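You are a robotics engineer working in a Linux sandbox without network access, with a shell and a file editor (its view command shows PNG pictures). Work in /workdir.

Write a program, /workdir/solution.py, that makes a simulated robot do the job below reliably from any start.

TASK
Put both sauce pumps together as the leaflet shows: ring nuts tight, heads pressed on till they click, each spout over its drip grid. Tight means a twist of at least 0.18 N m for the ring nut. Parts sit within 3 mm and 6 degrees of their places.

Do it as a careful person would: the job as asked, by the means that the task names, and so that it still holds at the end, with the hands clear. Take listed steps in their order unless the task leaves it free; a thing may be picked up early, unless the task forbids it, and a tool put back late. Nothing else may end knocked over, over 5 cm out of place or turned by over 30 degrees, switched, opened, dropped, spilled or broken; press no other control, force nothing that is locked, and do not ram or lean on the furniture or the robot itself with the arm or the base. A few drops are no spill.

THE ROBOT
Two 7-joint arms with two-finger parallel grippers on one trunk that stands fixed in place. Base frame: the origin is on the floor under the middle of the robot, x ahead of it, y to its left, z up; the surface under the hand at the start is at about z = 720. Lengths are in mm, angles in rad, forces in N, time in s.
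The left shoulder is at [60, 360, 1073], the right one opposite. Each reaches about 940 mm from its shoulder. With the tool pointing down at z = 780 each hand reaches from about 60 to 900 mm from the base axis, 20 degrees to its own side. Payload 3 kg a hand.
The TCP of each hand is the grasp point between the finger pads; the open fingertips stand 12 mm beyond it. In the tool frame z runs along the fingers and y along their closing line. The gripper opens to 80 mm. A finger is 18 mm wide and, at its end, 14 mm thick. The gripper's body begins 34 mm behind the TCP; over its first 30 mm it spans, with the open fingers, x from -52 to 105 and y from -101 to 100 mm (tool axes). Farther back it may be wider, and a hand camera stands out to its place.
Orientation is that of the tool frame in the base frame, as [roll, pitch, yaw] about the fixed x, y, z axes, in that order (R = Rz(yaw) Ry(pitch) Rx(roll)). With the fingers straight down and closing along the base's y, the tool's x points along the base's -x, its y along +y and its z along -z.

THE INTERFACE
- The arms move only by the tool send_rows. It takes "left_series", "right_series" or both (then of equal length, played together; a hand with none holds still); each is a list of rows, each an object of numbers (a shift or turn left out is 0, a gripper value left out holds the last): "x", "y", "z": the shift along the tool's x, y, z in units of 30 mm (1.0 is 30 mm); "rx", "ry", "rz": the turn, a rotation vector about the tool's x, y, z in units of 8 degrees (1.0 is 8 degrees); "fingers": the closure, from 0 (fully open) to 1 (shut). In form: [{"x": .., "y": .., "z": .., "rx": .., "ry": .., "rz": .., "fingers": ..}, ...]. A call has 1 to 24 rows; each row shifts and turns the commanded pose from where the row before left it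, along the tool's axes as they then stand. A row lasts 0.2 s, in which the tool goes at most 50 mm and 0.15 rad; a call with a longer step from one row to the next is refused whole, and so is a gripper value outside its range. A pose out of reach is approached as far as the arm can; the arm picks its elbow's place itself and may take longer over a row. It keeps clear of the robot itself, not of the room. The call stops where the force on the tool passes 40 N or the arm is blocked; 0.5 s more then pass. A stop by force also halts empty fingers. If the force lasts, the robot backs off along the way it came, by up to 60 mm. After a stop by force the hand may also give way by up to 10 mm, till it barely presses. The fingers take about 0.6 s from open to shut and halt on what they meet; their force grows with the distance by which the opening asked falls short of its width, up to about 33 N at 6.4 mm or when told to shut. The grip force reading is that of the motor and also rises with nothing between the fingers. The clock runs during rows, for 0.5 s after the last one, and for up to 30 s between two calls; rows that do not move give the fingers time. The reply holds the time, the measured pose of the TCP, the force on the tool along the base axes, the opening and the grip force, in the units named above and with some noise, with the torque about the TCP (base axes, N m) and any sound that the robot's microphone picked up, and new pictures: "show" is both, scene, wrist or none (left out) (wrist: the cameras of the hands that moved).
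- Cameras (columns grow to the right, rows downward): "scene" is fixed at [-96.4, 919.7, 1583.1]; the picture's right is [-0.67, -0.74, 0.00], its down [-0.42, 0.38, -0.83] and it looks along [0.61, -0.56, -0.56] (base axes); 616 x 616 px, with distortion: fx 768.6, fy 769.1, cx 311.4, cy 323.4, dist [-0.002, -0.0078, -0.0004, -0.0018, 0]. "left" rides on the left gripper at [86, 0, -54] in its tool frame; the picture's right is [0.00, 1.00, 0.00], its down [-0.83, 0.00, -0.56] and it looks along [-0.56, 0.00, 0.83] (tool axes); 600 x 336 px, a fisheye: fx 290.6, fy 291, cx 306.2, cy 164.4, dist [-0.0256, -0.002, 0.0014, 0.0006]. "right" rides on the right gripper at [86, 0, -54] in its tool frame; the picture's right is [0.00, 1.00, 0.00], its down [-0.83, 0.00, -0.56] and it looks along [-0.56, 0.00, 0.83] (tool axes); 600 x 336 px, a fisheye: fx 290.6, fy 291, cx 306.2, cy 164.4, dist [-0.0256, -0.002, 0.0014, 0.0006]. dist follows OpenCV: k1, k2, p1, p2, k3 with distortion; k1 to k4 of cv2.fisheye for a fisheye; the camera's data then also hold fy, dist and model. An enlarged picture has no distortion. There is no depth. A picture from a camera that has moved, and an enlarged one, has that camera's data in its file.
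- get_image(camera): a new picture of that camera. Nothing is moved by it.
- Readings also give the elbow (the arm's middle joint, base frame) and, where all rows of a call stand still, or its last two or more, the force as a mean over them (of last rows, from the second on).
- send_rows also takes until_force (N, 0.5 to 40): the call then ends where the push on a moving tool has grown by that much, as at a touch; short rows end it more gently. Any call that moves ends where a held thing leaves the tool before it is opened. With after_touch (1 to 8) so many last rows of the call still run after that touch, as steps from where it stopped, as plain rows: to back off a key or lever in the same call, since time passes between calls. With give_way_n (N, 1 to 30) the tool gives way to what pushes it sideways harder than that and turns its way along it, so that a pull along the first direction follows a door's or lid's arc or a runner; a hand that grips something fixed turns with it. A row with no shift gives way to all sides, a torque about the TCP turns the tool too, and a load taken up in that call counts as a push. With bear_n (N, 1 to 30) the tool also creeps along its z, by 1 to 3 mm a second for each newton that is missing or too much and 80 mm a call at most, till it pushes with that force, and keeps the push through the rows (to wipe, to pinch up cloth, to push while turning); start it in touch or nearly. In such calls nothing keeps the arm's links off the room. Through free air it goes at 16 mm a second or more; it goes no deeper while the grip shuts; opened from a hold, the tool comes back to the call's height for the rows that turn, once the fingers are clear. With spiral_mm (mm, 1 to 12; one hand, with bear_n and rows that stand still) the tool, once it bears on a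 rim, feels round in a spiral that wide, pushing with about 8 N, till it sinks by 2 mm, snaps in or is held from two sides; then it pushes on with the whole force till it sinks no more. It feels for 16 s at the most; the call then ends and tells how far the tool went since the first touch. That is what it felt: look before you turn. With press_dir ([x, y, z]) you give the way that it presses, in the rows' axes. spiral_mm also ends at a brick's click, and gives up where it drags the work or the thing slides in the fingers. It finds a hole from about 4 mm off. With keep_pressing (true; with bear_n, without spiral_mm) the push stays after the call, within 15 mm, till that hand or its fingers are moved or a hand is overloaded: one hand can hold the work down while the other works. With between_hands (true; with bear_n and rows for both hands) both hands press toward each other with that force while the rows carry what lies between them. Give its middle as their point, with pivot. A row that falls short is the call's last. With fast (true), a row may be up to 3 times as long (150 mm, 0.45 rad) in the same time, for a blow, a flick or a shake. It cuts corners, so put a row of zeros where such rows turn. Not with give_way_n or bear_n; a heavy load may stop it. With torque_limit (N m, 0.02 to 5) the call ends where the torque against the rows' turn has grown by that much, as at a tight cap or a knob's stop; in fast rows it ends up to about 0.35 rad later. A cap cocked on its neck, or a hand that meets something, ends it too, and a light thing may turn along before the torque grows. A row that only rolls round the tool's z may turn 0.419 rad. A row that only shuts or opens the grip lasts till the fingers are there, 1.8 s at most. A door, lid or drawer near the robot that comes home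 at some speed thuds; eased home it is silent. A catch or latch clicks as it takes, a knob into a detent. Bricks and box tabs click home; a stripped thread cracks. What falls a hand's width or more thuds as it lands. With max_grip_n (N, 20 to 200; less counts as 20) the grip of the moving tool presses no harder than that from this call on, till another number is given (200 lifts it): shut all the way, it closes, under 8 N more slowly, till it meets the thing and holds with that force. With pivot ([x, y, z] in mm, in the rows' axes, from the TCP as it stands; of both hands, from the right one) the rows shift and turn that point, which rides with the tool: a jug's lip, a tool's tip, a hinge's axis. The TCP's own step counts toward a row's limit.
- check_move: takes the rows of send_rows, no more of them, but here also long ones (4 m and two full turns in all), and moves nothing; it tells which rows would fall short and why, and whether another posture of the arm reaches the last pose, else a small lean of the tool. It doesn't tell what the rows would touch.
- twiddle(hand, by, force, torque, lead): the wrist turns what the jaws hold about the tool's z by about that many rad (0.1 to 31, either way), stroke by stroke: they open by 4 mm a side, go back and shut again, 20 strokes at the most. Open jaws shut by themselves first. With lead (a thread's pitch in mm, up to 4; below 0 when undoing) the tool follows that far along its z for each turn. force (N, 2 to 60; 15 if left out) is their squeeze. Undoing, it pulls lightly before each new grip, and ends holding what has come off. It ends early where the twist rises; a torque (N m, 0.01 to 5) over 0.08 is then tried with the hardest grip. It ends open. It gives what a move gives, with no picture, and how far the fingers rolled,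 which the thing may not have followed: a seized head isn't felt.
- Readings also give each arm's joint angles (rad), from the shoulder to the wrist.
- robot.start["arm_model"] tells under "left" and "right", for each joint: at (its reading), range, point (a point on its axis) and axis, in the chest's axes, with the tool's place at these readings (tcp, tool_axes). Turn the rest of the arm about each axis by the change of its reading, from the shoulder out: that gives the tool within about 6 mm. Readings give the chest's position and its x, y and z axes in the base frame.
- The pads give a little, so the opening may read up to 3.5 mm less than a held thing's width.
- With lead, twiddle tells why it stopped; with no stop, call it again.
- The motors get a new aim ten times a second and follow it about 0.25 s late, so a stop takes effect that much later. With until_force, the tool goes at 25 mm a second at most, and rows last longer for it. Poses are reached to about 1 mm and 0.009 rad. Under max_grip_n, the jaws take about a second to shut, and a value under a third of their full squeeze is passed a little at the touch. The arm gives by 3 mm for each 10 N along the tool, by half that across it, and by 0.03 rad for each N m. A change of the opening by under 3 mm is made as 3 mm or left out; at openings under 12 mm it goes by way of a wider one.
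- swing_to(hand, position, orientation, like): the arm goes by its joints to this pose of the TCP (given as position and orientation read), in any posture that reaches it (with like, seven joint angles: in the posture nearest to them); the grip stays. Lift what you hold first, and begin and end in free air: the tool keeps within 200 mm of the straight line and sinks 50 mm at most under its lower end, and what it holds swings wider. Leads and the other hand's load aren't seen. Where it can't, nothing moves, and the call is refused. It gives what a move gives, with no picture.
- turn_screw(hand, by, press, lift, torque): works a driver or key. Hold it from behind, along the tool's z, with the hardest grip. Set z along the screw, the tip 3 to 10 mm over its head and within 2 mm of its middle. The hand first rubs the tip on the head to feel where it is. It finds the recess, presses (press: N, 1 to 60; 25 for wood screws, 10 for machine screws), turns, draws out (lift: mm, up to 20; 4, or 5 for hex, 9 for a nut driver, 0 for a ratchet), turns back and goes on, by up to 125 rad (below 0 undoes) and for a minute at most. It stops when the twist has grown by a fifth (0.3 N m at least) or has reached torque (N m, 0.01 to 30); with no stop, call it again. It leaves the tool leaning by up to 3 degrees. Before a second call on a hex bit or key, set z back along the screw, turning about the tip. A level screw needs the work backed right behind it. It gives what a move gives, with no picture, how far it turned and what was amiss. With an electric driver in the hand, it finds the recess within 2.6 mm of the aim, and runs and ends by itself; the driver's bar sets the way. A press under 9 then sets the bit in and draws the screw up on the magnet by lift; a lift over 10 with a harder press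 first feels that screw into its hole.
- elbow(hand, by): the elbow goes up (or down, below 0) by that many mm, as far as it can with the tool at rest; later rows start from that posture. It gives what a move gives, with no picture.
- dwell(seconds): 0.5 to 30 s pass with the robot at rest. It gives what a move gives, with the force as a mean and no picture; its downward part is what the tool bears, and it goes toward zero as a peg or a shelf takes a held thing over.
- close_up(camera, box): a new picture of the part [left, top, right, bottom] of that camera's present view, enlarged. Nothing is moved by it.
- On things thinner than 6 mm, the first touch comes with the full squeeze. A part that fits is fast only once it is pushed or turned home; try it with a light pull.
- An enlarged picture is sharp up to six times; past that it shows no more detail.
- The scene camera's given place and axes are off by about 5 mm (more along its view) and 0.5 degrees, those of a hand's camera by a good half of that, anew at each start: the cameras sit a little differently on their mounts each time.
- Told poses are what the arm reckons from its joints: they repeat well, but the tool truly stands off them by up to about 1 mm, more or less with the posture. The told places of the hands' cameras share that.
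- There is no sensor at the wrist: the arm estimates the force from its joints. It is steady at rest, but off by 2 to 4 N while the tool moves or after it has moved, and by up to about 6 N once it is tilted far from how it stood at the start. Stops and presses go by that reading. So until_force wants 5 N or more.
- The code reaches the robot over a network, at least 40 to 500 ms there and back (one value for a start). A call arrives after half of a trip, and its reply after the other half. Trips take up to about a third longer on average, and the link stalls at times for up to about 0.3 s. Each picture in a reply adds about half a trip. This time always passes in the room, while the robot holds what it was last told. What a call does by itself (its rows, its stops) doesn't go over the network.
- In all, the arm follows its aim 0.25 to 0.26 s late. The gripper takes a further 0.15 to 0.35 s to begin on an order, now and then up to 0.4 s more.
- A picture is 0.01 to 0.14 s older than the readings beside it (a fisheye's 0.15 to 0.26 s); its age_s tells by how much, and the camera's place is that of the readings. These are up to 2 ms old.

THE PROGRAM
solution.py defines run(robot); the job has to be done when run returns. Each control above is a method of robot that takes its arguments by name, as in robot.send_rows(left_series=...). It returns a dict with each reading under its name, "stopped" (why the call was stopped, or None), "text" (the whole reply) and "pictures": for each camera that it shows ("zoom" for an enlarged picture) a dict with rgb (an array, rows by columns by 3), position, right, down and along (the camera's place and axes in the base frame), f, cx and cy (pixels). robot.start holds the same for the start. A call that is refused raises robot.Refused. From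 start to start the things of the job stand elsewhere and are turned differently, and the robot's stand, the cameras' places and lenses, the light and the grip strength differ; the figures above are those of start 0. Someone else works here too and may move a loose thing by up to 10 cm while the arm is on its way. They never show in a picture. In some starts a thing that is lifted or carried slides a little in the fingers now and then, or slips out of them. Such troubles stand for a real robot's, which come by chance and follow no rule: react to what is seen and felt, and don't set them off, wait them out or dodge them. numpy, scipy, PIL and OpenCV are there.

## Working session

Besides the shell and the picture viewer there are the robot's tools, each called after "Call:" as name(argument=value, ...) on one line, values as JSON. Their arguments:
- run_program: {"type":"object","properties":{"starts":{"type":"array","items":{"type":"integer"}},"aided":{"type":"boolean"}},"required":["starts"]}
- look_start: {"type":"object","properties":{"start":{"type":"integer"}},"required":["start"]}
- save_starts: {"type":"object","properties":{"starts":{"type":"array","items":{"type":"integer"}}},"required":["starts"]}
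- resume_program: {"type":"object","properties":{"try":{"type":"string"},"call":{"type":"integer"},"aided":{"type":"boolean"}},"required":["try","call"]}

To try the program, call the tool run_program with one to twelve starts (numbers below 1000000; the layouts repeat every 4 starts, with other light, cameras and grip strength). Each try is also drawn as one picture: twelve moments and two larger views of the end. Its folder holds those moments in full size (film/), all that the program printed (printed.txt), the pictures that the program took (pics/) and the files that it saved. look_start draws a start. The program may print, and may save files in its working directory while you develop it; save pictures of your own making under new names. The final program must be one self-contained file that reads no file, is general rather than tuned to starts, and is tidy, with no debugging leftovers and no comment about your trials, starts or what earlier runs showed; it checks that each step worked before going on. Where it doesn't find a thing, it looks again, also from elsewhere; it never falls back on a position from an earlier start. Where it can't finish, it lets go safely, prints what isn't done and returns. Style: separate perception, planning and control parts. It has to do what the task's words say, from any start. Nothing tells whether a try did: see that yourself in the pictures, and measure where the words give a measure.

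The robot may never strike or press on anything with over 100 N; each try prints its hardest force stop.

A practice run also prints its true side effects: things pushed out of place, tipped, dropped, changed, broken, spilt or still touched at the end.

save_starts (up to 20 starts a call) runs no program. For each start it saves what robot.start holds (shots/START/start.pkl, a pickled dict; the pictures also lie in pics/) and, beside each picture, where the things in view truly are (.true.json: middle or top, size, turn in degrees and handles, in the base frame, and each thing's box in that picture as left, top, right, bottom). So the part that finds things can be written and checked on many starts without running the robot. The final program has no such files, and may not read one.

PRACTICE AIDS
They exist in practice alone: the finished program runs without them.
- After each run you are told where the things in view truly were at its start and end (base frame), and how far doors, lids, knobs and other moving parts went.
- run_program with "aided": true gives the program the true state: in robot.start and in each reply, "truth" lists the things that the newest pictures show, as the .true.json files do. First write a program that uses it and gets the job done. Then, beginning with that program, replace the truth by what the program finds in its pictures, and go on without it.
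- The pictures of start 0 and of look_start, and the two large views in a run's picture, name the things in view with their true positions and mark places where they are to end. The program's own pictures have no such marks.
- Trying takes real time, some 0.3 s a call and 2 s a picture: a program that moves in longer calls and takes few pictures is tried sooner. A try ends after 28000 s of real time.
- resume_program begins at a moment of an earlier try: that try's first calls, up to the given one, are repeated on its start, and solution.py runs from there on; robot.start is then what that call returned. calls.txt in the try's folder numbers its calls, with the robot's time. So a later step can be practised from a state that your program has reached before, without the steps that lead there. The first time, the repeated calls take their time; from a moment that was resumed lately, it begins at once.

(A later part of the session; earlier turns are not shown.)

```bash
cd /workdir; cat src/f_control.py src/g_bench.py
```

```text
# ======================================================================================
# CONTROL 1: one hand
# ======================================================================================

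ROWS_PER_CALL, SHIFT_UNIT, TURN_UNIT = 24, 30.0, math.radians(8)
TOUCH_FORCE, LIGHT_GRIP, FULL_GRIP, SQUEEZE = 7.0, 20, 200, 4.5


class Setback(Exception):
    """Something has not gone as planned, and the step has to be taken up anew."""


class Slip(Setback):
    """The load has left the fingers."""


class Refusal(Setback):
    """The robot has refused a call."""


def row_between(start, end):
    step = start.inverse() @ end
    values = np.r_[step.p / SHIFT_UNIT, rotation_vector(step.R) / TURN_UNIT]
    return dict(zip(("x", "y", "z", "rx", "ry", "rz"), values.tolist()))


class Hand:
    """An arm with its gripper, its camera and the part that it holds (load, at hold in the tool's frame).

    pose is where the tool is read to be, aim where it is reckoned to have been sent; gape is how far the
    fingers were last opened, grip how far apart they were when they last shut."""

    def __init__(self, robot, side):
        self.robot, self.side, self.arm = robot, side, Arm(robot.start, side)
        self.load, self.hold, self.slipped, self.parked, self.clicked = None, None, False, False, False
        self.read(robot.start)
        self.aim, self.gape, self.grip = self.pose, FULL_OPENING, 0.0
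        picture = robot.start["pictures"][side]
        told = self.pose.inverse() @ camera_pose(picture)
        self.lens, self.mount = Pose(LENS, told.R), Pose(told.p - LENS)
        self.focal, self.centre = picture["f"], np.array([picture["cx"], picture["cy"]])
        self.frame = np.array(np.shape(picture["rgb"])[1::-1])

    def read(self, reply):
        names = "position", "orientation", "grip_width", "contact_force", "moment"
        position, orientation, self.opening, force, moment = (reply[f"{self.side}_{name}"] for name in names)
        self.pose = Pose(position, Rotation.from_euler("xyz", orientation).as_matrix())
        self.force, self.moment = np.array(force), np.array(moment)
        self.clicked |= any(sound in reply["text"].partition("heard")[2] for sound in ("snap", "click"))
        if self.load:
            self.load.pose = self.pose @ self.hold

    def order(self, control, **arguments):
        """Calls one of the robot's motions and returns why it was stopped, if it was."""
        try:
            reply = control(**arguments)
        except self.robot.Refused as refusal:
            raise Refusal(f"the {self.side} arm refused a move: {refusal}") from refusal
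        self.read(reply)
        if self.load and not self.slipped and (self.opening < self.grip - 2 or "left the tool" in reply["text"]):
            self.aim, self.slipped = self.pose, True
            raise Slip(f"the {self.load.kind.name} slipped out of the fingers")
        return reply["stopped"]

    def send(self, rows, **options):
        return self.order(self.robot.send_rows, **{self.side + "_series": rows}, **options)

    def follow(self, poses, **options):
        """Takes the tool through the poses, a row for each."""
        for first in range(0, len(poses), ROWS_PER_CALL):
            leg = [self.aim] + poses[first:first + ROWS_PER_CALL]
            stopped = self.send([row_between(start, end) for start, end in zip(leg, leg[1:])], **options)
            drifted = stopped or options or self.pose.distance(leg[-1]) > 3
            self.aim = self.pose if drifted else leg[-1].towards(self.pose, 0.35)
            if stopped:
                return stopped
        return None

    def glide(self, goals, step=30.0, **options):
        """Goes straight from pose to pose, by up to that many millimetres a row."""
        poses = []
        for start, end in zip([self.aim] + goals, goals):
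            count = math.ceil(max(start.distance(end) / step, start.angle(end) / 6.5, 1))
            poses += [start.towards(end, (row + 1) / count) for row in range(count)]
        return self.follow(poses, **options)

    def move(self, *goals):
        """Goes straight from pose to pose through free air."""
        if self.glide(list(goals), 36):
            raise Setback(f"the {self.side} hand met something on its way")

    def trim(self, goal, tolerance=0.6):
        """Goes to a pose and corrects what the arm's friction leaves over, unless the tool bears on something."""
        free = self.force
        for _ in range(3):
            off = self.pose.distance(goal) > tolerance or self.pose.angle(goal) > 0.6 * tolerance
            if off and np.linalg.norm(self.force - free) < TOUCH_FORCE:
                self.move(goal)
        if self.pose.distance(goal) > 4 or self.pose.angle(goal) > 3:
            raise Setback(f"the {self.side} hand does not get where it is sent")

    def feel(self, goal, step=2.0, force=TOUCH_FORCE):
        """Creeps towards a pose and returns whether it touched something."""
        return bool(self.glide([goal], step, until_force=force))

    def press(self, force, rows=1, **options):
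        """Bears straight down with that force."""
        self.send([{}] * rows, bear_n=force, press_dir=(-self.pose.R[2]).tolist(), **options)
        self.aim = self.pose

    def orbit(self, start, end, centre, pace, **options):
        """Goes from one pose to another round the upright through centre, by so many degrees a row."""
        turn = wrap(end.yaw - start.yaw)
        shares = np.linspace(0, 1, math.ceil(abs(turn) / pace - 0.01) + 1)[1:]
        return self.follow([start.turned(about("z", share * turn), centre) for share in shares], **options)

    def swing(self, goal, splits=2):
        """Goes by the joints to a pose, in the arm's best posture; in halves, if they find no way there at once."""
        self.parked, like = False, np.radians(self.arm.joints(goal.p, goal.R)).tolist()
        try:
            stopped = self.order(self.robot.swing_to, hand=self.side, position=goal.p.tolist(), like=like,
                                 orientation=Rotation.from_matrix(goal.R).as_euler("xyz").tolist())
        except Refusal:
            if not splits:
                return self.move(goal)
            self.swing(self.arm.halfway(self.pose, goal), splits - 1)
            return self.swing(goal, splits - 1)
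        self.aim = self.pose if stopped else goal
        if stopped:
            raise Setback(f"the {self.side} hand met something on its way")

    def settle(self):
        for _ in range(4):
            before = self.pose
            self.send([{}])
            if self.pose.distance(before) < 0.25:
                return

    def open(self, gape):
        self.load, self.slipped, self.gape = None, False, min(gape, FULL_OPENING)
        if abs(self.opening - self.gape) > 1.5:
            self.send([{"fingers": 1 - self.gape / FULL_OPENING}])

    def shut(self, width, force=None):
        """Grips something of that width: with a given force, or else by shutting just enough to hold it."""
        least = 0 if force else width - SQUEEZE
        self.send([{"fingers": 1 - least / FULL_OPENING}], max_grip_n=force or FULL_GRIP)
        self.grip = self.opening
        if abs(self.grip - width) > SQUEEZE - 1.3:
            raise Setback(f"the {self.side} fingers shut to {self.grip:.0f} mm on a part of {width:.0f} mm")

    def pinch(self):
        """Shuts lightly on whatever is between the fingers."""
        self.send([{"fingers": 1}], max_grip_n=LIGHT_GRIP)

    def grab(self, part, width):
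        """Grips a part, which draws it to the middle between the fingers."""
        self.shut(width)
        self.carry(part)
        self.hold = self.hold.shifted([0, -self.hold.p[1], 0])

    def carry(self, part):
        """Takes note of where the part lies in the hand."""
        self.load, self.hold = part, self.pose.inverse() @ part.pose

    def holding(self, pose):
        """The tool's pose that has the load at this pose."""
        return pose @ self.hold.inverse()

    def outline(self):
        """Points on the hand and its load, in the tool's frame."""
        points = [finger_shape(round(self.opening)).skin(10.0), PALM.skin(20.0)]
        return np.vstack(points + ([self.hold.apply(self.load.shape.skin(8.0))] if self.load else []))

    def photograph(self, points=None):
        """An enlarged view of the points, or of the whole middle of the camera's picture."""
        self.settle()
        middle, half = self.frame / 2, self.frame[1] / 2
        if points is not None:
            local = (self.pose @ self.mount @ self.lens).local(points)
            angles = np.arctan2(np.linalg.norm(local[:, :2], axis=1), local[:, 2])
            pixels = np.clip(self.centre + self.focal * angles[:, None] * unit(local[:, :2]), 0, self.frame)
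            half = min(max(np.ptp(pixels, axis=0).max() / 2 + 8, self.frame[0] / 12), half)
            middle = np.clip((pixels.min(0) + pixels.max(0)) / 2, half, self.frame - half)
        reply = self.robot.close_up(camera=self.side, box=[int(edge) for edge in (*(middle - half), *(middle + half))])
        return View(reply["pictures"]["zoom"], self.pose, self.opening, self.mount)


# ======================================================================================
# CONTROL 2: looking at, taking and bringing things
# ======================================================================================

REST_PLACE = np.array([430.0, 450.0, 1060.0])
SURVEY = {"right": [((740, -100, 730), 400, 0, -10), ((770, 90, 750), 400, 30, 12), ((740, -60, 730), 400, -25, 5)],
          "left": [((730, 30, 740), 400, -20, 0), ((780, 190, 770), 350, 35, 18), ((760, 190, 750), 380, 0, -14),
                   ((780, 220, 770), 350, -45, 8), ((750, 470, 730), 400, 0, -10), ((750, 470, 730), 400, 28, 8)]}
SURVEY_TURNS = (0, 30, -30, 15, -15)


class Bench:
    """Both hands at work on the scene. origin is where the last part was picked up, target the tool's pose
    for the work in hand."""

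    def __init__(self, robot):
        self.hands, self.scene = [Hand(robot, "right"), Hand(robot, "left")], Scene()
        self.origin = self.target = None

    def go(self, hand, goal):
        """Takes a hand to a pose, over whatever stands between."""
        if self.scene.ground is None:
            return hand.swing(goal)
        trip, hand.parked = (hand.arm, Relief(self.scene, hand.load), hand.pose, goal, hand.outline()), False
        way = plan_carry(*trip) if hand.load else []
        note("carry", len(way), np.array([hand.load and (pose @ hand.hold).p[2] - self.scene.height for pose in way[::3]]).round()) if hand.load else 0  #dev
        if way:
            return hand.move(*way)
        way = plan_way(*trip)
        if way:
            if hand.pose.distance(way[0]) > 3:
                hand.move(way[0])
            hand.swing(way[1])
        if hand.pose.distance(goal) > 3 or not way:
            hand.move(goal)

    def park(self, hand):
        if not hand.parked:
            self.go(hand, Pose(REST_PLACE * [1, hand.arm.sign, 1], tool_rotation(0, 0)))
            hand.parked = True

    def travel(self, hand, goal):
        """Takes a hand to a pose with the other one out of the way."""
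        self.park(self.hands[hand is self.hands[0]])
        self.go(hand, goal)

    def look_at(self, hand, point, like=None, **wishes):
        """Brings a hand to where its camera sees the point."""
        like = hand.pose.R if like is None else like
        pose = plan_look(hand.arm, point, Relief(self.scene, hand.load), like, **wishes)
        if pose is None:
            raise Setback(f"the {hand.side} camera has no way to look at a part")
        self.travel(hand, pose)

    def look_round(self, hand, turn):
        """Views of the hand's share of the bench, from a series of poses turned by so many degrees."""
        views = []
        for point, span, yaw, tilt in SURVEY[hand.side]:
            attitude = tool_rotation(yaw + turn, tilt)
            self.travel(hand, Pose(point - attitude @ (LENS + span * hand.lens.axis), attitude))
            views.append(hand.photograph())
        return views

    def survey(self):
        """Looks the bench over with both cameras till everything is found, and returns the last views."""
        for turn in SURVEY_TURNS:
            views = []
            for hand in self.hands:
                own = self.look_round(hand, turn)
                if not turn:
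                    align_on_fingers(own, hand.opening)
                views += own
            self.scene.discover(views, [(hand.mount, Pose(hand.mount.p)) for hand in self.hands])
            note("survey", [kind.name for kind, _ in self.scene.missing()], self.scene.height, views)  #dev
            if not self.scene.missing():
                break
        return views

    def seek(self, turn):
        """Looks for what is missing: from several sides where it was last seen, then all over the bench.

        Doubtful sightings count only once there is nowhere else to look."""
        scene, views, found = self.scene, [], []
        near, scene.last_seen = scene.last_seen, None
        while near is not None and scene.missing() and len(views) < 4:
            hand = min(self.hands, key=lambda hand: np.linalg.norm(near - hand.arm.shoulder) + 60 * hand.parked)
            self.look_at(hand, near, span=340, avoid=[unit(near - view.camera.p) for view in views])
            views.append(hand.photograph())
            if len(views) > 1:
                found = scene.recover(views, near[:2] - 130, near[:2] + 130)
        if scene.missing():
            views, (low, high) = [view for hand in self.hands for view in self.look_round(hand, turn)], scene.area
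            scene.admit(found + scene.recover(views, low - [0, 100], high + [40, 100]))

    def confirm(self, part, view, reach):
        """Corrects a standing part's pose from a view, if it is within reach of where it is thought to be."""
        before = part.pose
        score = find_standing(part, view, self.scene, reach)
        note("confirm", part, view, self.scene.bodies(), before, score)  #dev
        if score < part.kind.sure - 0.1:
            self.scene.forget(part)
            raise Setback(f"the {part.kind.name} is not where it was")
        if part.pose.angle(before) > 90:
            raise Setback(f"the {part.kind.name} lies the other way up")

    def straddle(self, transfer):
        """Brings the open fingers round a part."""
        hand, part = transfer.hand, transfer.part
        self.target = part.pose @ transfer.grasp
        self.look_at(hand, part.middle, self.target.R, span=240)
        self.confirm(part, hand.photograph(), 5)
        hand.open(transfer.width + 2 * FINGER_PLAY)
        rise = depth_of_grasp(part, part.pose @ transfer.grasp) + 20
        self.travel(hand, (part.pose @ transfer.grasp).raised(rise))
        self.confirm(part, hand.photograph(part.outline()), 3)
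        grasp = part.pose @ transfer.grasp
        hand.trim(grasp.raised(rise - 10), 1.0)
        if hand.feel(grasp, 4.0):
            self.scene.forget(part)
            raise Setback(f"the fingers met something beside the {part.kind.name}")

    def take(self, transfer):
        """Picks a part up."""
        hand, part = transfer.hand, transfer.part
        self.straddle(transfer)
        self.origin = part.pose
        try:
            hand.trim(part.pose @ transfer.grasp, 0.8)
            hand.grab(part, transfer.width)
        except Setback:
            self.scene.forget(part)
            raise
        hand.move(hand.pose.raised(30))

    def check_load(self, hand, view, reach):
        """Corrects where the load lies in the hand, if the view shows enough of it."""
        part = hand.load
        if view.exposure(part, self.scene.bodies()) > 0.3:
            before = part.pose  #dev
            score = find_in_hand(part, view, self.scene.bodies(part), reach)  #dev
            find_in_hand(part, view, self.scene.bodies(part), reach)  #final
            note("in hand", part, view, self.scene.bodies(), before, score)  #dev
            hand.carry(part)

    def let_go(self, hand, part):
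        """Opens the fingers a little and draws them up clear of the part."""
        hand.open(hand.gape)
        hand.move(hand.pose.raised(max(depth_of_grasp(part, hand.pose), 10) + 25))

    def set_down(self, hand, spot):
        """Stands the load on a spot."""
        part, self.target = hand.load, hand.holding(spot)
        self.travel(hand, hand.holding(spot.raised(25)))
        self.check_load(hand, hand.photograph(part.outline()), 9)
        hand.trim(hand.holding(spot.raised(6)), 0.7)
        hand.feel(hand.holding(spot.raised(-4)), 1.0)
        self.let_go(hand, part)
        part.pose = spot
        self.confirm(part, hand.photograph(part.outline()), 5)

    def shove(self, transfer):
        """Tips a part over or hauls it along, and looks where it has come to lie."""
        hand, part, shift, lift = transfer.hand, transfer.part, transfer.goal.p - transfer.part.pose.p, 0
        self.straddle(transfer)
        self.scene.forget(part)
        if transfer.way == "haul":
            hand.pinch()
            lift = 5
        start, end = hand.aim, hand.aim.shifted(shift)
        hand.glide([start.raised(lift), end.raised(lift), end], 4.0, until_force=TOUCH_FORCE)
        self.let_go(hand, part)
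        self.seek(0)

    def turn_over(self, giving, taking):
        """Passes an upside-down part from hand to hand in the air, and stands it on the mat."""
        giver, taker, part, ways = giving.hand, taking.hand, giving.part, {}
        taker.open(taking.width + 2 * FINGER_PLAY)
        self.take(giving)
        for transfer in (giving, taking):
            hand, tool = transfer.hand, transfer.goal @ transfer.grasp
            outward = np.array([0, 100.0 * hand.arm.sign, 0])
            ways[hand] = [Pose(tool.p + 2 * outward, sideways(hand).T @ tool.R), tool.shifted(outward)]
            self.go(hand, ways[hand][0])
        try:
            giver.move(ways[giver][1], giving.goal @ giving.grasp)
            taker.move(ways[taker][1])
            self.check_load(giver, giver.photograph(part.outline()), 9)
            taker.trim(part.pose @ taking.grasp @ Pose(-40 * UP))
            if taker.feel(part.pose @ taking.grasp, 4.0):
                raise Setback(f"the fingers met something beside the {part.kind.name}")
            taker.grab(part, taking.width)
            self.origin = self.origin @ part.kind.flip
            giver.open(giver.gape)
        finally:
            for hand in sorted(ways, key=lambda hand: hand.load is not None):
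                if not hand.load:
                    hand.open(hand.gape)
                hand.move(*ways[hand][::-1])
        self.set_down(taker, plan_put_back(taker, self.scene, self.origin))

    def fetch(self, kind, goal):
        """Takes up a part of that kind in a way that suits the goal, and returns that transfer."""
        for _ in range(8):
            routes = {part: plan_move(self.hands, self.scene, part, goal) for part in self.scene.loose(kind)}
            if not routes:
                raise Setback(f"no {kind.name} is to be seen")
            part, route = min(routes.items(), key=lambda item: route_cost(item[1]))
            note("route", route)  #dev
            if not np.isfinite(route_cost(route)):
                self.scene.forget(part)
                break
            if route[0].way == "pass":
                self.turn_over(*route)
            elif route[0].way != "carry":
                self.shove(route[0])
            else:
                self.take(route[0])
                if len(route) == 1:
                    return route[0]
                self.set_down(route[0].hand, route[0].goal)
        raise Setback(f"there is no way to bring the {kind.name} to its place")

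    def free_hands(self):
        """Draws the hands up out of the work and puts back what they hold."""
        for hand in self.hands:
            if hand.slipped:
                self.scene.forget(hand.load)
            if hand.slipped or not hand.load:
                hand.open(hand.gape)
            rise = min(Relief(self.scene, hand.load).top + 10 - hand.pose.apply(hand.outline())[:, 2].min(), 100)
            if rise > 0:
                hand.move(hand.arm.within_reach(hand.pose.raised(rise)))
            if hand.load:
                self.set_down(hand, plan_put_back(hand, self.scene, self.origin))
```

```bash
cd /workdir; cat src/h_job.py; cat dev/tail.py dev/xi.py dev/xd.py dev/env.py
```

```text
# ======================================================================================
# CONTROL 3: fitting a part
# ======================================================================================

TIGHT_TORQUE, STOP_TORQUE = 0.25, 0.38
LEAST_TURN, TEST_TURN, MOST_STROKES = 800, 24, 26


class Fitting:
    """One step of the leaflet on one pump, from fetching the part to checking its place."""

    def __init__(self, bench, pump, step):
        self.bench, self.scene, self.pump, self.step = bench, bench.scene, pump, step
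        self.guide, self.fast, self.turned = pump.parts[step.guide], False, 0
        self.hand = self.part = self.transfer = self.spin = self.landing = None

    def carry_out(self):
        if self.step.name in self.pump.parts:
            self.take_hold_again()
        elif not self.bring():
            return self.check()
        self.fasten()
        self.bench.let_go(self.hand, self.part)
        self.check()

    def bring(self):
        """Brings the part to its stop, and returns whether it is still held; it may have fallen the last of the way."""
        self.fetch()
        try:
            self.line_up()
            self.insert()
        except Slip:
            if np.linalg.norm((self.part.pose.p - self.place(0, self.guide).p)[:2]) > 15:
                raise
            self.hand.open(self.hand.gape)
            self.part.pose = self.place(self.step.stop, self.guide)
        held, self.hand.load, self.landing = self.hand.load is not None, None, self.part.pose @ self.transfer.grasp
        self.part.pose = self.place(self.step.rest, self.guide)
        self.part.seat = self.pump.seat(self.step, self.step.rest)
        self.pump.parts[self.step.name] = self.part
        return held

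    def place(self, height, base):
        return self.pump.pose(self.step, height, base) @ self.spin

    def over(self, height):
        """The tool's pose that has the load on its way in, at that height."""
        return self.hand.holding(self.place(height, self.guide))

    def fetch(self):
        passed = [self.guide] if self.step.guide == "plunger" else []
        goal = Goal(self.pump.pose(self.step, self.step.stop, self.guide), passed)
        self.transfer = self.bench.fetch(self.step.kinds[self.pump.tint], goal)
        self.hand, self.part = self.transfer.hand, self.transfer.part
        self.spin = goal.pose.inverse() @ self.transfer.goal
        self.bench.target, self.fast, self.turned = self.transfer.goal @ self.transfer.grasp, not self.step.fastened, 0

    def see_guide(self, views, reach):
        """Corrects the guide's place from views, and returns whether they show it."""
        pose, score = refit(self.guide, views, self.scene, reach)
        note("guide", Part(self.guide.kind, pose), views[-1], self.scene.bodies(self.guide), self.guide.pose, score)  #dev
        if score > GOOD_MATCH:
            self.scene.put(self.guide, pose.at_height(self.guide.pose.p[2]))
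        return score > GOOD_MATCH

    def line_up(self):
        """Brings the part over its way in, seeing both in the same pictures from ever nearer."""
        hand, mouth, seen, views = self.hand, self.step.mouth, False, []
        self.bench.travel(hand, self.over(mouth + 70))
        for gap in (70, 38, 8):
            hand.trim(self.over(mouth + gap), 1.2 if gap < 70 else 3)
            both = np.vstack([self.part.outline(), self.guide.outline(self.guide.shape.height - 30)])
            view = hand.photograph(None if gap == 70 or self.guide is self.scene.station else both)
            self.bench.check_load(hand, view, 9 if gap == 70 else 6)
            view.screens.append(Body(self.part.shape, self.part.pose))
            views.append(view)
            seen |= self.see_guide(views[-2:], 2 if seen else 6)
            if gap < 70 and not seen:
                self.scene.forget(self.scene.station)
                raise Setback(f"the {self.guide.kind.name} does not show where it should")
            self.check_room()
        hand.trim(self.over(mouth + 3))

    def check_room(self):
        """Makes sure that the hand can still take the part to its stop, if that has slid in the fingers."""
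        slide, passed = self.hand.hold @ self.transfer.grasp, [self.guide] * (self.step.guide == "plunger")
        if slide.distance(Pose()) > 3 or slide.angle(Pose()) > 4:
            if hand_cost(self.hand, self.over(self.step.stop), Relief(self.scene, self.part, *passed)) == np.inf:
                raise Setback(f"the {self.part.kind.name} has slid too far in the fingers")

    def lower(self):
        """Lowers the part, slowly where it may touch, and returns whether it got to its stop."""
        hand, step = self.hand, self.step
        legs = [(step.mouth - 6, 1.0), (step.stop + 5, 3.0)] if step.mouth - step.stop > 12 else []
        legs.append((step.stop - 5 * step.lands, 1.0))
        touched = any(hand.feel(self.over(height), pace)
                      for height, pace in legs if self.over(height).p[2] < hand.pose.p[2])
        if not touched and hand.pose.p[2] > self.over(step.stop + 1).p[2]:
            touched = hand.feel(self.over(step.stop), 1.0)
        short = hand.pose.p[2] - self.over(step.stop).p[2]
        note("lowered", step.name, touched, "short %.1f" % short, hand.force)  #dev
        return short < (3.5 if step.lands else 2.2)

    def insert(self):
        """Takes the part down to its stop, feeling round for the way in if it catches."""
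        if not self.lower():
            self.hand.press(8, spiral_mm=3)
            self.scene.put(self.guide, self.guide.pose.shifted((self.hand.pose.p - self.over(0).p) * [1, 1, 0]))
            if not self.lower():
                raise Setback(f"the {self.part.kind.name} does not go to its place")

    def take_hold_again(self):
        """Grips the part once more as it was gripped when it landed."""
        self.hand.open(self.transfer.width + 2 * FINGER_PLAY)
        self.bench.travel(self.hand, self.landing.raised(50))
        self.hand.trim(self.landing.raised(35))
        if self.hand.feel(self.landing.raised(-2), 3.0):
            raise Setback(f"the fingers met something beside the {self.part.kind.name}")

    def fasten(self):
        if self.step.fastened:
            self.hand.shut(self.transfer.width, FULL_GRIP)
        if self.part.kind is NUT:
            self.screw_down()
        elif self.part.kind in HEADS.values():
            self.press_on()

    def screw_down(self):
        """Turns the nut down with a light grip, which slips before the thread is strained.

        Once the nut seems tight, slow turns with the full grip have to bear that out."""
        hand, centre, start, signs = self.hand, self.part.pose.p, self.landing, 0
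        hand.press(5, rows=3)
        for stroke in range(MOST_STROKES):
            new_signs = self.twist(centre, TEST_TURN, 1) if signs else self.twist(centre, NUT.stroke, 6)
            signs = signs + new_signs if new_signs and self.turned > LEAST_TURN else 0
            self.fast = signs >= 4
            if self.fast:
                return
            hand.orbit(start.turned(about("z", wrap(hand.pose.yaw - start.yaw)), centre), start, centre, 6)
            if not stroke:
                start = self.deepest(start)
            hand.trim(start, 0.9)
            hand.shut(self.transfer.width, FULL_GRIP if signs else LIGHT_GRIP)
        raise Setback("the ring nut does not come tight")

    def deepest(self, pose):
        """The pose, lowered till the open hand's palm nearly touches the plunger's stem."""
        self.hand.feel(pose.raised(-6), 0.5)
        note("deepest", self.hand.pose.p[2] - self.scene.height, pose.p[2] - self.scene.height)  #dev
        return pose.at_height(self.hand.pose.p[2] + 0.4)

    def twist(self, centre, turn, pace):
        """Turns the nut on and lets it go. Returns 2 if its torque stopped the hand, 1 if that was high, else 0."""
        hand, start = self.hand, self.hand.aim
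        stopped = hand.orbit(start, start.turned(about("z", -turn), centre), centre, pace, torque_limit=STOP_TORQUE)
        self.turned, torque = self.turned + turn, hand.moment[2]
        hand.open(hand.gape)
        note("twist", turn, "%.2f - %.2f" % (torque, hand.moment[2]))  #dev
        return 2 if stopped else int(torque - hand.moment[2] > TIGHT_TORQUE)

    def press_on(self):
        """Turns the spout to the front and presses the head ever harder, till it clicks; else it is taken off again."""
        hand, error = self.hand, wrap(self.place(0, self.guide).yaw - self.part.pose.yaw)
        if abs(error) > 2:
            hand.move(hand.pose.turned(about("z", error), self.part.pose.p))
        hand.clicked = self.fast
        for force in (12, 18, 24, 30, 30):
            if not hand.clicked:
                hand.press(force, rows=5)
        if not hand.clicked:
            hand.glide([hand.pose.raised(-10)], 0.5)
        note("clicked", hand.clicked, hand.pose.p[2] - self.landing.p[2])  #dev
        hand.press(3, rows=3)
        self.fast = hand.clicked or hand.feel(hand.pose.raised(25), 1.0, force=25)
        if not self.fast:
            self.undo()
            hand.load = self.part
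            raise Setback("the head does not click")

    def undo(self):
        """Takes note that the part is not fitted after all."""
        del self.pump.parts[self.step.name]
        self.part.seat = None

    def review(self, view):
        """Whether a view shows the part, and whether at its place, measured from the datum in the same picture."""
        part, known = self.part, self.pump.parts[self.step.datum]
        datum = Part(known.kind, known.pose)
        datum.seat, (datum.pose, score) = known.seat, refit(known, [view], self.scene, 6)
        note("datum", datum, view, self.scene.bodies(known), known.pose, score)  #dev
        if known is self.scene.station and score > 0.75:
            self.scene.put(known, datum.pose.at_height(known.pose.p[2]))
        if part.kind in (BALL, SPRING):
            seen = score > GOOD_MATCH and (holds_ball if part.kind is BALL else holds_spring)(datum, view)
            return seen, seen
        place = self.place(self.step.rest, datum if score > GOOD_MATCH else known)
        score = find_near(part, place, view, self.scene.bodies())
        note("review", part, view, self.scene.bodies(), place, score)  #dev
        return score > GOOD_MATCH, score > FIRM_MATCH and sits_at(part, place, view)

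    def check(self):
        """Looks at the part, from several sides if need be. If it is amiss, the step is set up to be done again."""
        hand, part, datum, sights, found = self.hand, self.part, self.pump.parts[self.step.datum], [], None
        inside = part.kind in (BALL, SPRING)
        for span in (190, 150, 240):
            if inside:
                self.bench.look_at(hand, datum.pose.apply(80 * UP), slant=10 * (part.kind is SPRING), span=span - 40)
            else:
                self.bench.look_at(hand, part.middle, slant=45, span=span + 50 * (datum.kind is STATION), avoid=sights)
            shown = datum.outline(80) if inside else np.vstack([part.outline(), datum.outline(datum.shape.height - 30)])
            view = hand.photograph(None if datum.kind is STATION else shown)
            seen, right = self.review(view)
            found, part.pose = part.pose if seen else found, self.place(self.step.rest, self.guide)
            if right and self.fast:
                return
            sights.append(unit(part.middle - view.camera.p))
        part.pose = found or part.pose
        if not found or not self.step.fastened:
            self.undo()
        if not found:
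            self.scene.forget(part)
        raise Setback(f"the {part.kind.name} is not seen at its place")


# ======================================================================================
# THE JOB
# ======================================================================================

ATTEMPTS = 10


class Job:
    """The leaflet's steps in their order, each on both pumps."""

    def __init__(self, robot):
        self.bench, self.pumps = Bench(robot), []

    def find_pumps(self):
        views, scene = self.bench.survey(), self.bench.scene
        if scene.station is None:
            raise Setback("the sauce station is nowhere to be seen")
        self.pumps = [Pump(scene.station, side, scene.label_tint(views, side)) for side in (1, -1)]

    def persist(self, fitting):
        """Carries a step out, taking it up anew after each setback, and returns whether it is done."""
        self.bench.scene.mishaps = []
        for attempt in range(ATTEMPTS):
            try:
                if attempt:
                    self.bench.free_hands()
                    self.bench.seek(SURVEY_TURNS[(attempt - 1) % len(SURVEY_TURNS)])
                fitting.carry_out()
                return True
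            except Setback as setback:
                note("SETBACK", setback)  #dev
                if self.bench.target and not isinstance(setback, Slip):
                    self.bench.scene.mishaps.append(self.bench.target)
                print(f"{fitting.step.name} of the {fitting.pump.tint} pump: {setback}")
        self.bench.free_hands()
        return False

    def work(self):
        """Takes each pump as far as it will go."""
        if not self.pumps:  #dev
            self.find_pumps()  #dev
        self.find_pumps()  #final
        for step, pump in itertools.product(LEAFLET, self.pumps):
            checkpoint(self) if pump.to_do[:1] == [step] else 0  #dev
            if pump.to_do[:1] == [step] and self.persist(Fitting(self.bench, pump, step)):
                pump.to_do.remove(step)
        checkpoint(self)  #dev

    def withdraw(self):
        """Lets go of everything and takes the hands clear."""
        if any(pump.to_do for pump in self.pumps):
            self.bench.free_hands()
        for hand in self.bench.hands:
            self.bench.park(hand)

    def report(self):
        left = [f"{step.name} of the {pump.tint} pump" for pump in self.pumps for step in pump.to_do]
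        if left or not self.pumps:
            return "Not done: " + (", ".join(left) or "everything") + "."
        return "Both pumps are put together."


def run(robot):
    job = Job(robot)
    for phase in (job.work, job.withdraw):
        try:
            phase()
        except Setback as setback:
            print(f"Stopped: {setback}.")
    print(job.report())


# ---------------- development harness ----------------
import os, pickle, time, traceback, copyreg, sys
np.set_printoptions(precision=2, suppress=True, linewidth=200)
DEV = dict(n=0, t=0.0, pic=0, base=0)
_KINDS = {k.name: k for k in [STATION] + [k for k, _ in INVENTORY]}
_LOG = None


def log(*a):
    global _LOG
    _LOG = _LOG or open('log.txt', 'a', buffering=1)
    print(f"[{DEV['n']}|{DEV['t']:.0f}]", *a, file=_LOG)


def _draw(view, body, others, before):
    im = view.rgb[..., ::-1].copy()
    for pose, col in ((body.pose, (0, 255, 0)),):
        b = Body(body.shape, pose)
        P, T, w = view.edges(b, [o for o in others if o is not body], 7 / view.scale(b.middle))
        for u in view.project(P):
            cv2.circle(im, (int(u[0] * 16), int(u[1] * 16)), 12, col, -1, cv2.LINE_AA, 4)
    return im


def note(what, *a):
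    if what == 'route':
        for T in a[0]:
            p, q = T.part.pose @ T.grasp, T.goal @ T.grasp
            log('  route', T.part.kind.name, T.way, T.hand.side, 'cost %.1f tilt %.0f yaw %.0f->%.0f' % (T.cost, np.degrees(np.arcsin(-T.grasp.R[2, 0])), wrap(p.yaw + 180), wrap(q.yaw + 180)), 'to', T.goal.p.round())
    elif what == 'survey':
        log('* survey', *a[:2])
        with open(f"survey{DEV['n']:04d}.pkl", 'wb') as f:
            _Pick(f).dump([v.raw for v in a[2]])
    elif len(a) >= 5 and isinstance(a[1], View):
        body, view, others, before, score = a[:5]
        DEV['pic'] += 1
        name = f"o{DEV['n']:04d}_{DEV['pic'] % 10}"
        cv2.imwrite(name + '.jpg', _draw(view, body, others, before), [1, 92])
        d = body.pose.p - before.p
        r = np.degrees(rotation_vector(body.pose.R @ before.R.T))
        log(f'* {what} {body.kind.name} {score:.2f} at', body.pose.p.round(1), 'moved', d.round(1), 'turned', r.round(1), 'lean %.1f' % body.pose.lean, name, *a[5:])
        with open(name + '.pkl', 'wb') as f:
            _Pick(f).dump(dict(body=body, before=before, others=list(others), view=_slim(view)))
    else:
        log('*', what, *a)


def _slim(view):
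    c = view.tool @ view.lens
    return dict(picture=dict(jpg=cv2.imencode('.png', view.rgb)[1] if False else None, position=c.p, right=c.R[:, 0], down=c.R[:, 1], along=c.R[:, 2], f=view.focal, cx=view.centre[0], cy=view.centre[1]),
                file=getattr(view, 'file', None), tool=view.tool, opening=view.screens[0].shape.solids[0].high[1] * -2, mount=view.mount)


_view_init = View.__init__


def _init(self, picture, *a):
    _view_init(self, picture, *a)
    self.file = picture.get('file')
    self.raw = ({k: v for k, v in picture.items() if k != 'rgb'}, a[0], a[1], 'left' if a[0].p[1] > -999 and a[2] is DEV.get('left_mount') else id(a[2]))


View.__init__ = _init


_photograph = Hand.photograph


def _photo(self, *a):
    view = _photograph(self, *a)
    with open(f"v{DEV['n']:04d}.pkl", 'wb') as f:
        _Pick(f).dump(_slim(view))
    return view


Hand.photograph = _photo


class _Pick(pickle.Pickler):
    def persistent_id(self, o):
        if isinstance(o, Kind): return ('kind', o.name)
        if isinstance(o, Step): return ('step', LEAFLET.index(o))
        if isinstance(o, Spy): return ('robot', 0)
        if isinstance(o, Shape):
            for k in _KINDS.values():
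                if k.shape is o: return ('shape', k.name)
        if isinstance(o, type) and globals().get(o.__name__) is o and o.__module__ == Pose.__module__: return ('class', o.__name__)
        return None


class _Unpick(pickle.Unpickler):
    def persistent_load(self, i):
        return {'step': lambda: LEAFLET[i[1]], 'kind': lambda: _KINDS[i[1]], 'shape': lambda: _KINDS[i[1]].shape, 'robot': lambda: DEV.get('robot'), 'class': lambda: globals()[i[1]]}[i[0]]()


def checkpoint(job, tag=''):
    with open(f"job{DEV['n']:04d}.pkl", 'wb') as f:
        _Pick(f).dump(job)
    log('==== checkpoint', 18 - sum(len(p.to_do) for p in job.pumps), tag, 'call', DEV['n'], 'real %.0f cpu %.0f' % (time.time() - DEV['t0'], time.process_time()))


class Spy:
    def __init__(self, robot):
        self.r, self.start, self.Refused = robot, robot.start, robot.Refused

    def __getattr__(self, name):
        def call(**k):
            try:
                r = getattr(self.r, name)(**k)
            except self.r.Refused as e:
                log('REFUSED', name, e); raise
            DEV['n'] += 1
            DEV['t'] = r.get('time', DEV['t'])
            for key, pic in (r.get('pictures') or {}).items():
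                pic['file'] = os.path.abspath(f"p{DEV['n']:04d}_{key}.jpg")
                cv2.imwrite(pic['file'], np.asarray(pic['rgb'])[..., ::-1], [1, 97])
            h = k.get('hand') or ('left' if 'left_series' in k else 'right' if 'right_series' in k else None)
            if h:
                rows = k.get(h + '_series', [])
                opts = {a: b for a, b in k.items() if a not in ('hand', 'position', 'orientation', 'like', h + '_series')}
                if rows and 'fingers' in rows[-1]: opts['fingers'] = round(rows[-1]['fingers'], 2)
                extra = ' | '.join(l for l in r['text'].split('\n') if l and not l.startswith(('time', 'left_', 'right_', 'chest', 'stopped', 'hardest')) and 'joints allow' not in l)
                if rows != [{}] or extra or r['stopped']:
                    log(name[:5], h[0], len(rows), opts or '', np.array(r[h + '_position']), 'F', np.array(r[h + '_contact_force']), 'M', np.array(r[h + '_moment']), 'w', r[h + '_grip_width'],
                        'STOP:' + r['stopped'] if r['stopped'] else '', extra, np.array(r[h + '_joint angles']).round(1) if name == 'swing_to' or len(rows) > 8 and not opts else '')
            return r
        return call


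_run = run


def run(robot):
    DEV['t0'] = time.time()
    spy = DEV['robot'] = Spy(robot)
    try:
        if RESUME:
            with open(RESUME, 'rb') as f:
                job = _Unpick(f).load()
            DEV['n'] = int(RESUME[-8:-4])
            if hasattr(job, 'done'):
                for k, p in enumerate(job.pumps): p.to_do = LEAFLET[(job.done + 1 - k) // 2:]
                for h in job.bench.hands: h.slipped = False
                for p in job.bench.scene.bodies(): p.pose.R = Rotation.from_matrix(p.pose.R).as_matrix()
                del job.done
            exec(RESUME_CODE or 'job.work()', globals(), dict(job=job))
        else:
            _run(spy)
    except Exception:
        log(traceback.format_exc()); print(traceback.format_exc()[-600:])
    log('END real %.0f cpu %.0f' % (time.time() - DEV['t0'], time.process_time()))
    print('\n' * 1200)

def invert(bench, part):
    flip = part.kind.flip
    twin = Part(part.kind, part.pose @ flip)
    both = [T._replace(part=part, grasp=flip @ T.grasp, goal=T.goal @ flip) for T in plan_turning(bench.hands, twin, Relief(bench.scene, part))]
    note('route', both)
    bench.turn_over(*both)


def experiment(job):
    bench, scene = job.bench, job.bench.scene
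    scene.last_seen = np.array([600., -30, 723]); bench.seek(0)
    for kind in (HEADS['red'],):
        part = min(scene.loose(kind), key=lambda p: np.linalg.norm(p.pose.p[:2] - BETWEEN_ARMS))
        try:
            invert(bench, part)
        except Setback as s:
            log('SETBACK', s); bench.free_hands()
        for slant in (10, 40):
            bench.look_at(bench.hands[0], part.middle, slant=slant, span=150)
            v = bench.hands[0].photograph(part.outline()); note('look', part, v, scene.bodies(), part.pose, match(part, [v], scene.bodies()))
        checkpoint(job)

_move, _dropped, _rng = Hand.move, set(), None
def _dropping(self, *goals):
    global _rng
    _rng = _rng or np.random.default_rng(int(abs(sum(DEV['robot'].start['left_position'])) * 10))
    part = self.load
    if part and len(goals) > 6 and DEV.get('task') not in _dropped:
        _dropped.add(DEV.get('task'))
        if _rng.random() < (0.8 if part.kind is SPRING else 0.3 if part.kind.falls or part.kind is BALL else 0.15):
            k = int(_rng.integers(2, max(len(goals) * 0.6, 3)))
            _move(self, *goals[:k])
            if part.kind.falls and _rng.random() < 0.85:
                pivot = part.middle
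                _move(self, self.aim.turned(rotation(self.aim.R[:, 1] * math.radians(_rng.choice([-1, 1]) * (50 if part.kind is COLLAR else 28))), pivot))
            log('* DROP', part.kind.name, part.pose.p.round(), 'lean %.0f' % part.pose.lean)
            self.send([{"fingers": max(1 - (self.grip + 25) / 80, 0)}])
            self.slipped = True
            raise Slip('dropped on purpose')
    return _move(self, *goals)
Hand.move = _dropping
_persist = Job.persist
def _p(self, fitting):
    DEV['task'] = id(fitting.step), fitting.pump.side
    return _persist(self, fitting)
Job.persist = _p
import glob,pickle,json,time,sys
for _f in sorted(glob.glob('/workdir/src/[a-y]_*.py')): exec(compile(open(_f).read(),_f,'exec'))
from mont import montage
np.set_printoptions(precision=2,suppress=True,linewidth=170)
def draw(view,bodies,others=(),scale=1,color=(0,255,0)):
    im=cv2.resize(view.rgb[...,::-1].copy(),None,fx=scale,fy=scale,interpolation=cv2.INTER_CUBIC)
    for b in bodies:
        P,T,w=view.edges(b,others,5/view.scale(b.middle))
        for u in view.project(P):
            u=(u+.5)*scale-.5; cv2.circle(im,(int(u[0]*16),int(u[1]*16)),10,color,-1,cv2.LINE_AA,4)
    return im
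def truth(s): return json.load(open(glob.glob(f'/workdir/shots/{s}/pics/*scene*.true.json')[0]))['things']
def survey_views(s):
    mounts={'left':Pose(),'right':Pose()}; V=[]
    for n in (4,8,11,15,18,21,25,28,31):
        d=pickle.load(open(f'/workdir/runs/010_start{s}/v{n:03d}.pkl','rb')); h=d['cam']; st=d['state']
        tp=Pose(st[h+'_position'],Rotation.from_euler('xyz',st[h+'_orientation']).as_matrix())
        s0=pickle.load(open(f'/workdir/shots/{s}/start.pkl','rb')); lens=Pose(s0[h+'_position'],Rotation.from_euler('xyz',s0[h+'_orientation']).as_matrix()).local(s0['pictures'][h]['position'])
        tp=tp.shifted(d['pic']['position']-tp.apply(lens)); V.append(View(d['pic'],tp,80,mounts[h]))
    return V,mounts

KINDS={k.name:k for k in [STATION]+[k for k,_ in INVENTORY]}

def layout(i):
    P,g=pickle.load(open(f'/workdir/dev/lay{i}.pkl','rb')); sc=Scene(); P=[Part(KINDS[n],Pose(p,R)) for n,p,R in P]; sc.station,sc.parts,sc.ground=P[0],P[1:],g; return sc

exec(open('/workdir/dev/tail.py').read().split('def checkpoint')[0].replace('isinstance(o, Spy)','False'))
def note(*a): pass
def case(run,name):
    d=_Unpick(open(glob.glob(f'/workdir/runs/{run}*/{name}*.pkl')[0],'rb')).load(); v=d['view']; pic=v['picture']; pic['rgb']=cv2.imread(v['file'])[...,::-1].copy()
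    d['view']=View(pic,v['tool'],v['opening'],v['mount']); return d
def job_at(run,n): return _Unpick(open(glob.glob(f'/workdir/runs/{run}*/job{n:04d}.pkl')[0],'rb')).load()
def survey_of(run,k=0):
    raw=_Unpick(open(sorted(glob.glob(f'/workdir/runs/{run}*/survey*.pkl'))[k],'rb')).load(); mounts={}; V=[]
    for pic,tool,opening,mid in raw:
        pic=dict(pic); pic['rgb']=cv2.imread(pic['file'])[...,::-1].copy(); V.append(View(pic,tool,opening,mounts.setdefault(mid,Pose())))
    return V,list(mounts.values())
def errors(scene,lay):
    out=[]
    for t in truth(lay):
        c=np.array(t['centre'])[:2]; P=[p for p in [scene.station]+scene.parts if p.kind.name.split()[-1]==t['name'].split()[-1] and 'head' not in p.kind.name]
        if P:
            e=min((p.pose.p[:2]-c for p in P),key=np.linalg.norm); out.append((t['name'],e))
    return out
def full_views(run,calls,job):
    """views of whole-frame pictures rebuilt from the saved camera data"""
    d=glob.glob(f'/workdir/runs/{run}*')[0]; V=[]
    for n,side in calls:
        if os.path.exists(f'{d}/v{n:04d}.pkl'):
            v=_Unpick(open(f'{d}/v{n:04d}.pkl','rb')).load(); pic=v['picture']; pic['rgb']=cv2.imread(v['file'])[...,::-1].copy(); V.append(View(pic,v['tool'],v['opening'],v['mount'])); continue
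        hand=job.bench.hands[side=='l']
        k=sorted(glob.glob(d+'/p*_zoom.jpg')).index(f'{d}/p{n:04d}_zoom.jpg'); pic=json.load(open(sorted(glob.glob(d+'/pics/*_zoom.json'),key=lambda f:int(os.path.basename(f).split('_')[0]))[k])); pic['rgb']=cv2.imread(f'{d}/p{n:04d}_zoom.jpg')[...,::-1].copy()
        raw=[r for r in _Unpick(open(sorted(glob.glob(d+'/survey*.pkl'))[0],'rb')).load()][0 if side=='r' else -1]
        rel=raw[1].R.T@camera_pose(raw[0]).R; cam=camera_pose(pic); R=cam.R@rel.T
        told=raw[1].local(raw[0]['position'])
        V.append(View(pic,Pose(cam.p-R@told,R),60,hand.mount))
    return V
```

```bash
cd /workdir; sed -n 275,330p src/e_planning.py; ls runs/033* runs/034* | grep -E 'job|log' ; tail -30 runs/034*/log.txt | cut -c1-220
```

```text
    def best_turn(self, costs):
        """For each grasp, the least of the costs over the turns that leave the part looking the same."""
        rolled = np.array([np.roll(costs.reshape(self.rows, -1), -turn, 0).ravel() for turn in self.turns()])
        return rolled.min(0), np.array(self.turns())[rolled.argmin(0)] * self.yaw_step


def depth_of_grasp(part, tool):
    """How far below a part's top the fingertips are."""
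    return part.crown[2] - tool.apply(finger_shape(round(part.kind.widths[0])).skin(10.0))[:, 2].min()


# A goal is where a part is to go, with the fitted parts that the hand need not avoid there.
Goal = namedtuple("Goal", "pose passed")
# A transfer's way is to carry the part, to pass it to the other hand, to tip it over or to haul it along the mat.
Transfer = namedtuple("Transfer", "cost hand part grasp width goal way", defaults=["carry"])


def plan_transfer(hand, part, source_costs, goal, goal_costs):
    """The best way for a hand to take a part to a goal, given what each grasp costs at either end."""
    grasps = Grasps.of(part.kind)
    goal_costs, turns = grasps.best_turn(goal_costs)
    costs = source_costs + goal_costs + grasps.costs
    best = int(costs.argmin())
    turned = goal @ Pose(R=about("z", turns[best]))
    return Transfer(costs[best], hand, part, grasps.pose(best), grasps.widths[best], turned)


def plan_to_spot(hand, part, costs, spot, relief):
    """The best transfer between a spot on the mat and a place where the grasps have these costs."""
    grasps = Grasps.of(part.kind)
    wanted = np.isfinite(grasps.best_turn(costs)[0])
    return plan_transfer(hand, part, costs, spot, grasps.site_costs(hand.arm, spot, relief, wanted))


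def cheapest(transfers):
    return min(transfers, key=lambda transfer: transfer.cost, default=None)


def route_cost(route):
    return sum(transfer.cost for transfer in route) + TRANSFER_COST * (len(route) - 1)


def free_spots(kind, relief, count, stance=Pose()):
    """Poses on the bare mat with room for a part in that stance, spread out; roomy ones between the arms come first."""
    skin, spots = stance.apply(kind.shape.skin(5.0)), []
    bare = ndimage.distance_transform_edt(relief.heights == 0) * MAP_CELL
    level = ndimage.distance_transform_edt(relief.heights <= 0) * MAP_CELL
    borne = (level if kind is LID else bare) > 3
    places = map_points(relief.base).reshape(*MAP_SIZE, 3)[::2, ::2][bare[::2, ::2] > 8 + 0.12 * kind.shape.extent]
    for yaw in (150, 180, 210) if stance.lean else range(0, kind.period, 15) if kind.period else [0]:
        turned = skin @ about("z", yaw).T
        foot = turned[skin[:, 2] < 0.5][::3]
        left = places[borne[map_cells(places[:, None] + foot)].all(1)]
        room = relief.clearance(left[:, None] + turned[::4] + 2 * UP, sideways=True)
        worth = np.minimum(room, 45) - 0.05 * np.linalg.norm(left[:, :2] - BETWEEN_ARMS, axis=1)
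job0085.pkl
job0112.pkl
job0167.pkl
log.txt
job0239.pkl
log.txt
[218|325] send_ l 6  [ 429.8  450.2 1060.4] F [-0.1  1.  -0.5] M [0.04 0.02 0.19] w 47.9  stops so far: 1, the hardest at 48 N 
[219|329] swing r 0  [668.8 178.  915.9] F [ 1.2 -0.8 -1.8] M [ 0.07  0.06 -0.2 ] w 62.6  stops so far: 1, the hardest at 48 N [ 0.6  0.9  0.2  1.1  0.2  0.9 -1. ]
[220|330] send_ r 1  [669.1 178.1 899.2] F [ 1.3 -1.1 -1.6] M [0.12 0.02 0.03] w 62.6  stops so far: 1, the hardest at 48 N 
[221|331] send_ r 1  [669.1 178.1 899. ] F [ 1.  -1.2 -1.6] M [0.13 0.   0.02] w 62.6  stops so far: 1, the hardest at 48 N 
[222|331] * flipped 0.82 0.84
[222|331] * confirm red head 0.82 at [640.1 213.1 749. ] moved [0.5 3.4 0. ] turned [-0.  -0.   1.6] lean 180.0 o0222_4
[223|332] send_ r 1 {'fingers': np.float64(0.4)} [669.1 178.1 899.1] F [ 1.  -1.3 -1.6] M [0.15 0.01 0.02] w 48.6  stops so far: 1, the hardest at 48 N 
[224|334] send_ r 4  [ 669.1  178.5 1038.5] F [-0.2 -0.4 -1.4] M [ 0.09 -0.06 -0.03] w 48.6  stops so far: 1, the hardest at 48 N 
[224|334] REFUSED swing_to it found no way there; nothing moved
[225|336] swing r 0  [ 559.9  101.6 1079.2] F [ 0.3  0.  -0.5] M [-0.05  0.12 -0.08] w 48.6  stops so far: 1, the hardest at 48 N [ 0.7  0.4  0.   1.5  0.   1.2 -0.5]
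[225|336] REFUSED swing_to it found no way there; nothing moved
[226|338] swing r 0  [ 504.8   63.2 1099. ] F [-0.4  0.2 -0.7] M [-0.05 -0.09  0.08] w 48.6  stops so far: 1, the hardest at 48 N [ 0.8  0.2  0.   1.8  0.   1.2 -0.3]
[226|338] REFUSED swing_to it found no way there; nothing moved
[227|343] send_ r 24  [ 456.    29.1 1046. ] F [ 0.4 -2.3  0. ] M [-0.37 -0.18 -0.17] w 48.6  stops so far: 1, the hardest at 48 N [ 0.4  1.6  0.7  0.5  1.2  2.8 -1. ]
[228|345] send_ r 3  [ 449.8   23.8 1039.7] F [ 0.9 -1.8  1.2] M [-0.34 -0.16 -0.14] w 48.6  stops so far: 1, the hardest at 48 N 
[229|346] send_ r 11  [ 449.2   24.6 1039.7] F [ 0.7 -1.8  1.2] M [-0.37 -0.23 -0.15] w 48.6  right hand out of reach, approached as far as the arm can: row 1 (row 1: joint 2 at its end (1 is at the shoulder); short by 3
[230|346] send_ r 1  [ 449.2   24.6 1039.8] F [ 0.7 -2.   1.1] M [-0.37 -0.21 -0.16] w 48.6  stops so far: 1, the hardest at 48 N 
[231|346] * flipped 0.00 0.00
[231|346] * confirm red head 0.00 at [636.5 210.8 749. ] moved [-3.6 -2.3  0. ] turned [ 0.   0.  -1.4] lean 180.0 o0231_5
[231|346] SETBACK the red head is not where it was
[232|351] swing r 0  [ 636.7  230.3 1038.4] F [-0.2 -0.2 -0.8] M [ 0.12 -0.15  0.03] w 48.6  stops so far: 1, the hardest at 48 N [ 0.9  0.9 -0.2  1.  -0.1  1.1 -2.4]
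[233|353] send_ r 6  [636.9 230.6 843.4] F [ 0.1  0.1 -0.4] M [0.14 0.12 0.01] w 48.6  stops so far: 1, the hardest at 48 N 
[234|353] send_ r 1  [636.9 230.2 842.8] F [ 0.5  0.1 -0.5] M [0.07 0.18 0.08] w 48.6  stops so far: 1, the hardest at 48 N 
[235|354] send_ r 1  [636.9 230.3 842.9] F [ 0.6  0.1 -0.7] M [0.06 0.19 0.07] w 48.6  stops so far: 1, the hardest at 48 N 
[236|354] * look red head 0.70 at [636.5 210.8 749. ] moved [0. 0. 0.] turned [0. 0. 0.] lean 180.0 o0236_6
[237|356] send_ r 1  [636.9 230.2 842.8] F [ 0.4  0.1 -0.7] M [0.06 0.17 0.07] w 48.6  stops so far: 1, the hardest at 48 N 
[238|357] send_ r 1  [636.9 230.3 842.8] F [ 0.6  0.3 -0.7] M [0.05 0.18 0.06] w 48.6  stops so far: 1, the hardest at 48 N 
[239|357] * look red head 0.68 at [636.5 210.8 749. ] moved [0. 0. 0.] turned [0. 0. 0.] lean 180.0 o0239_7
[239|357] ==== checkpoint 0  call 239 real 87 cpu 19
[239|357] END real 87 cpu 19
```

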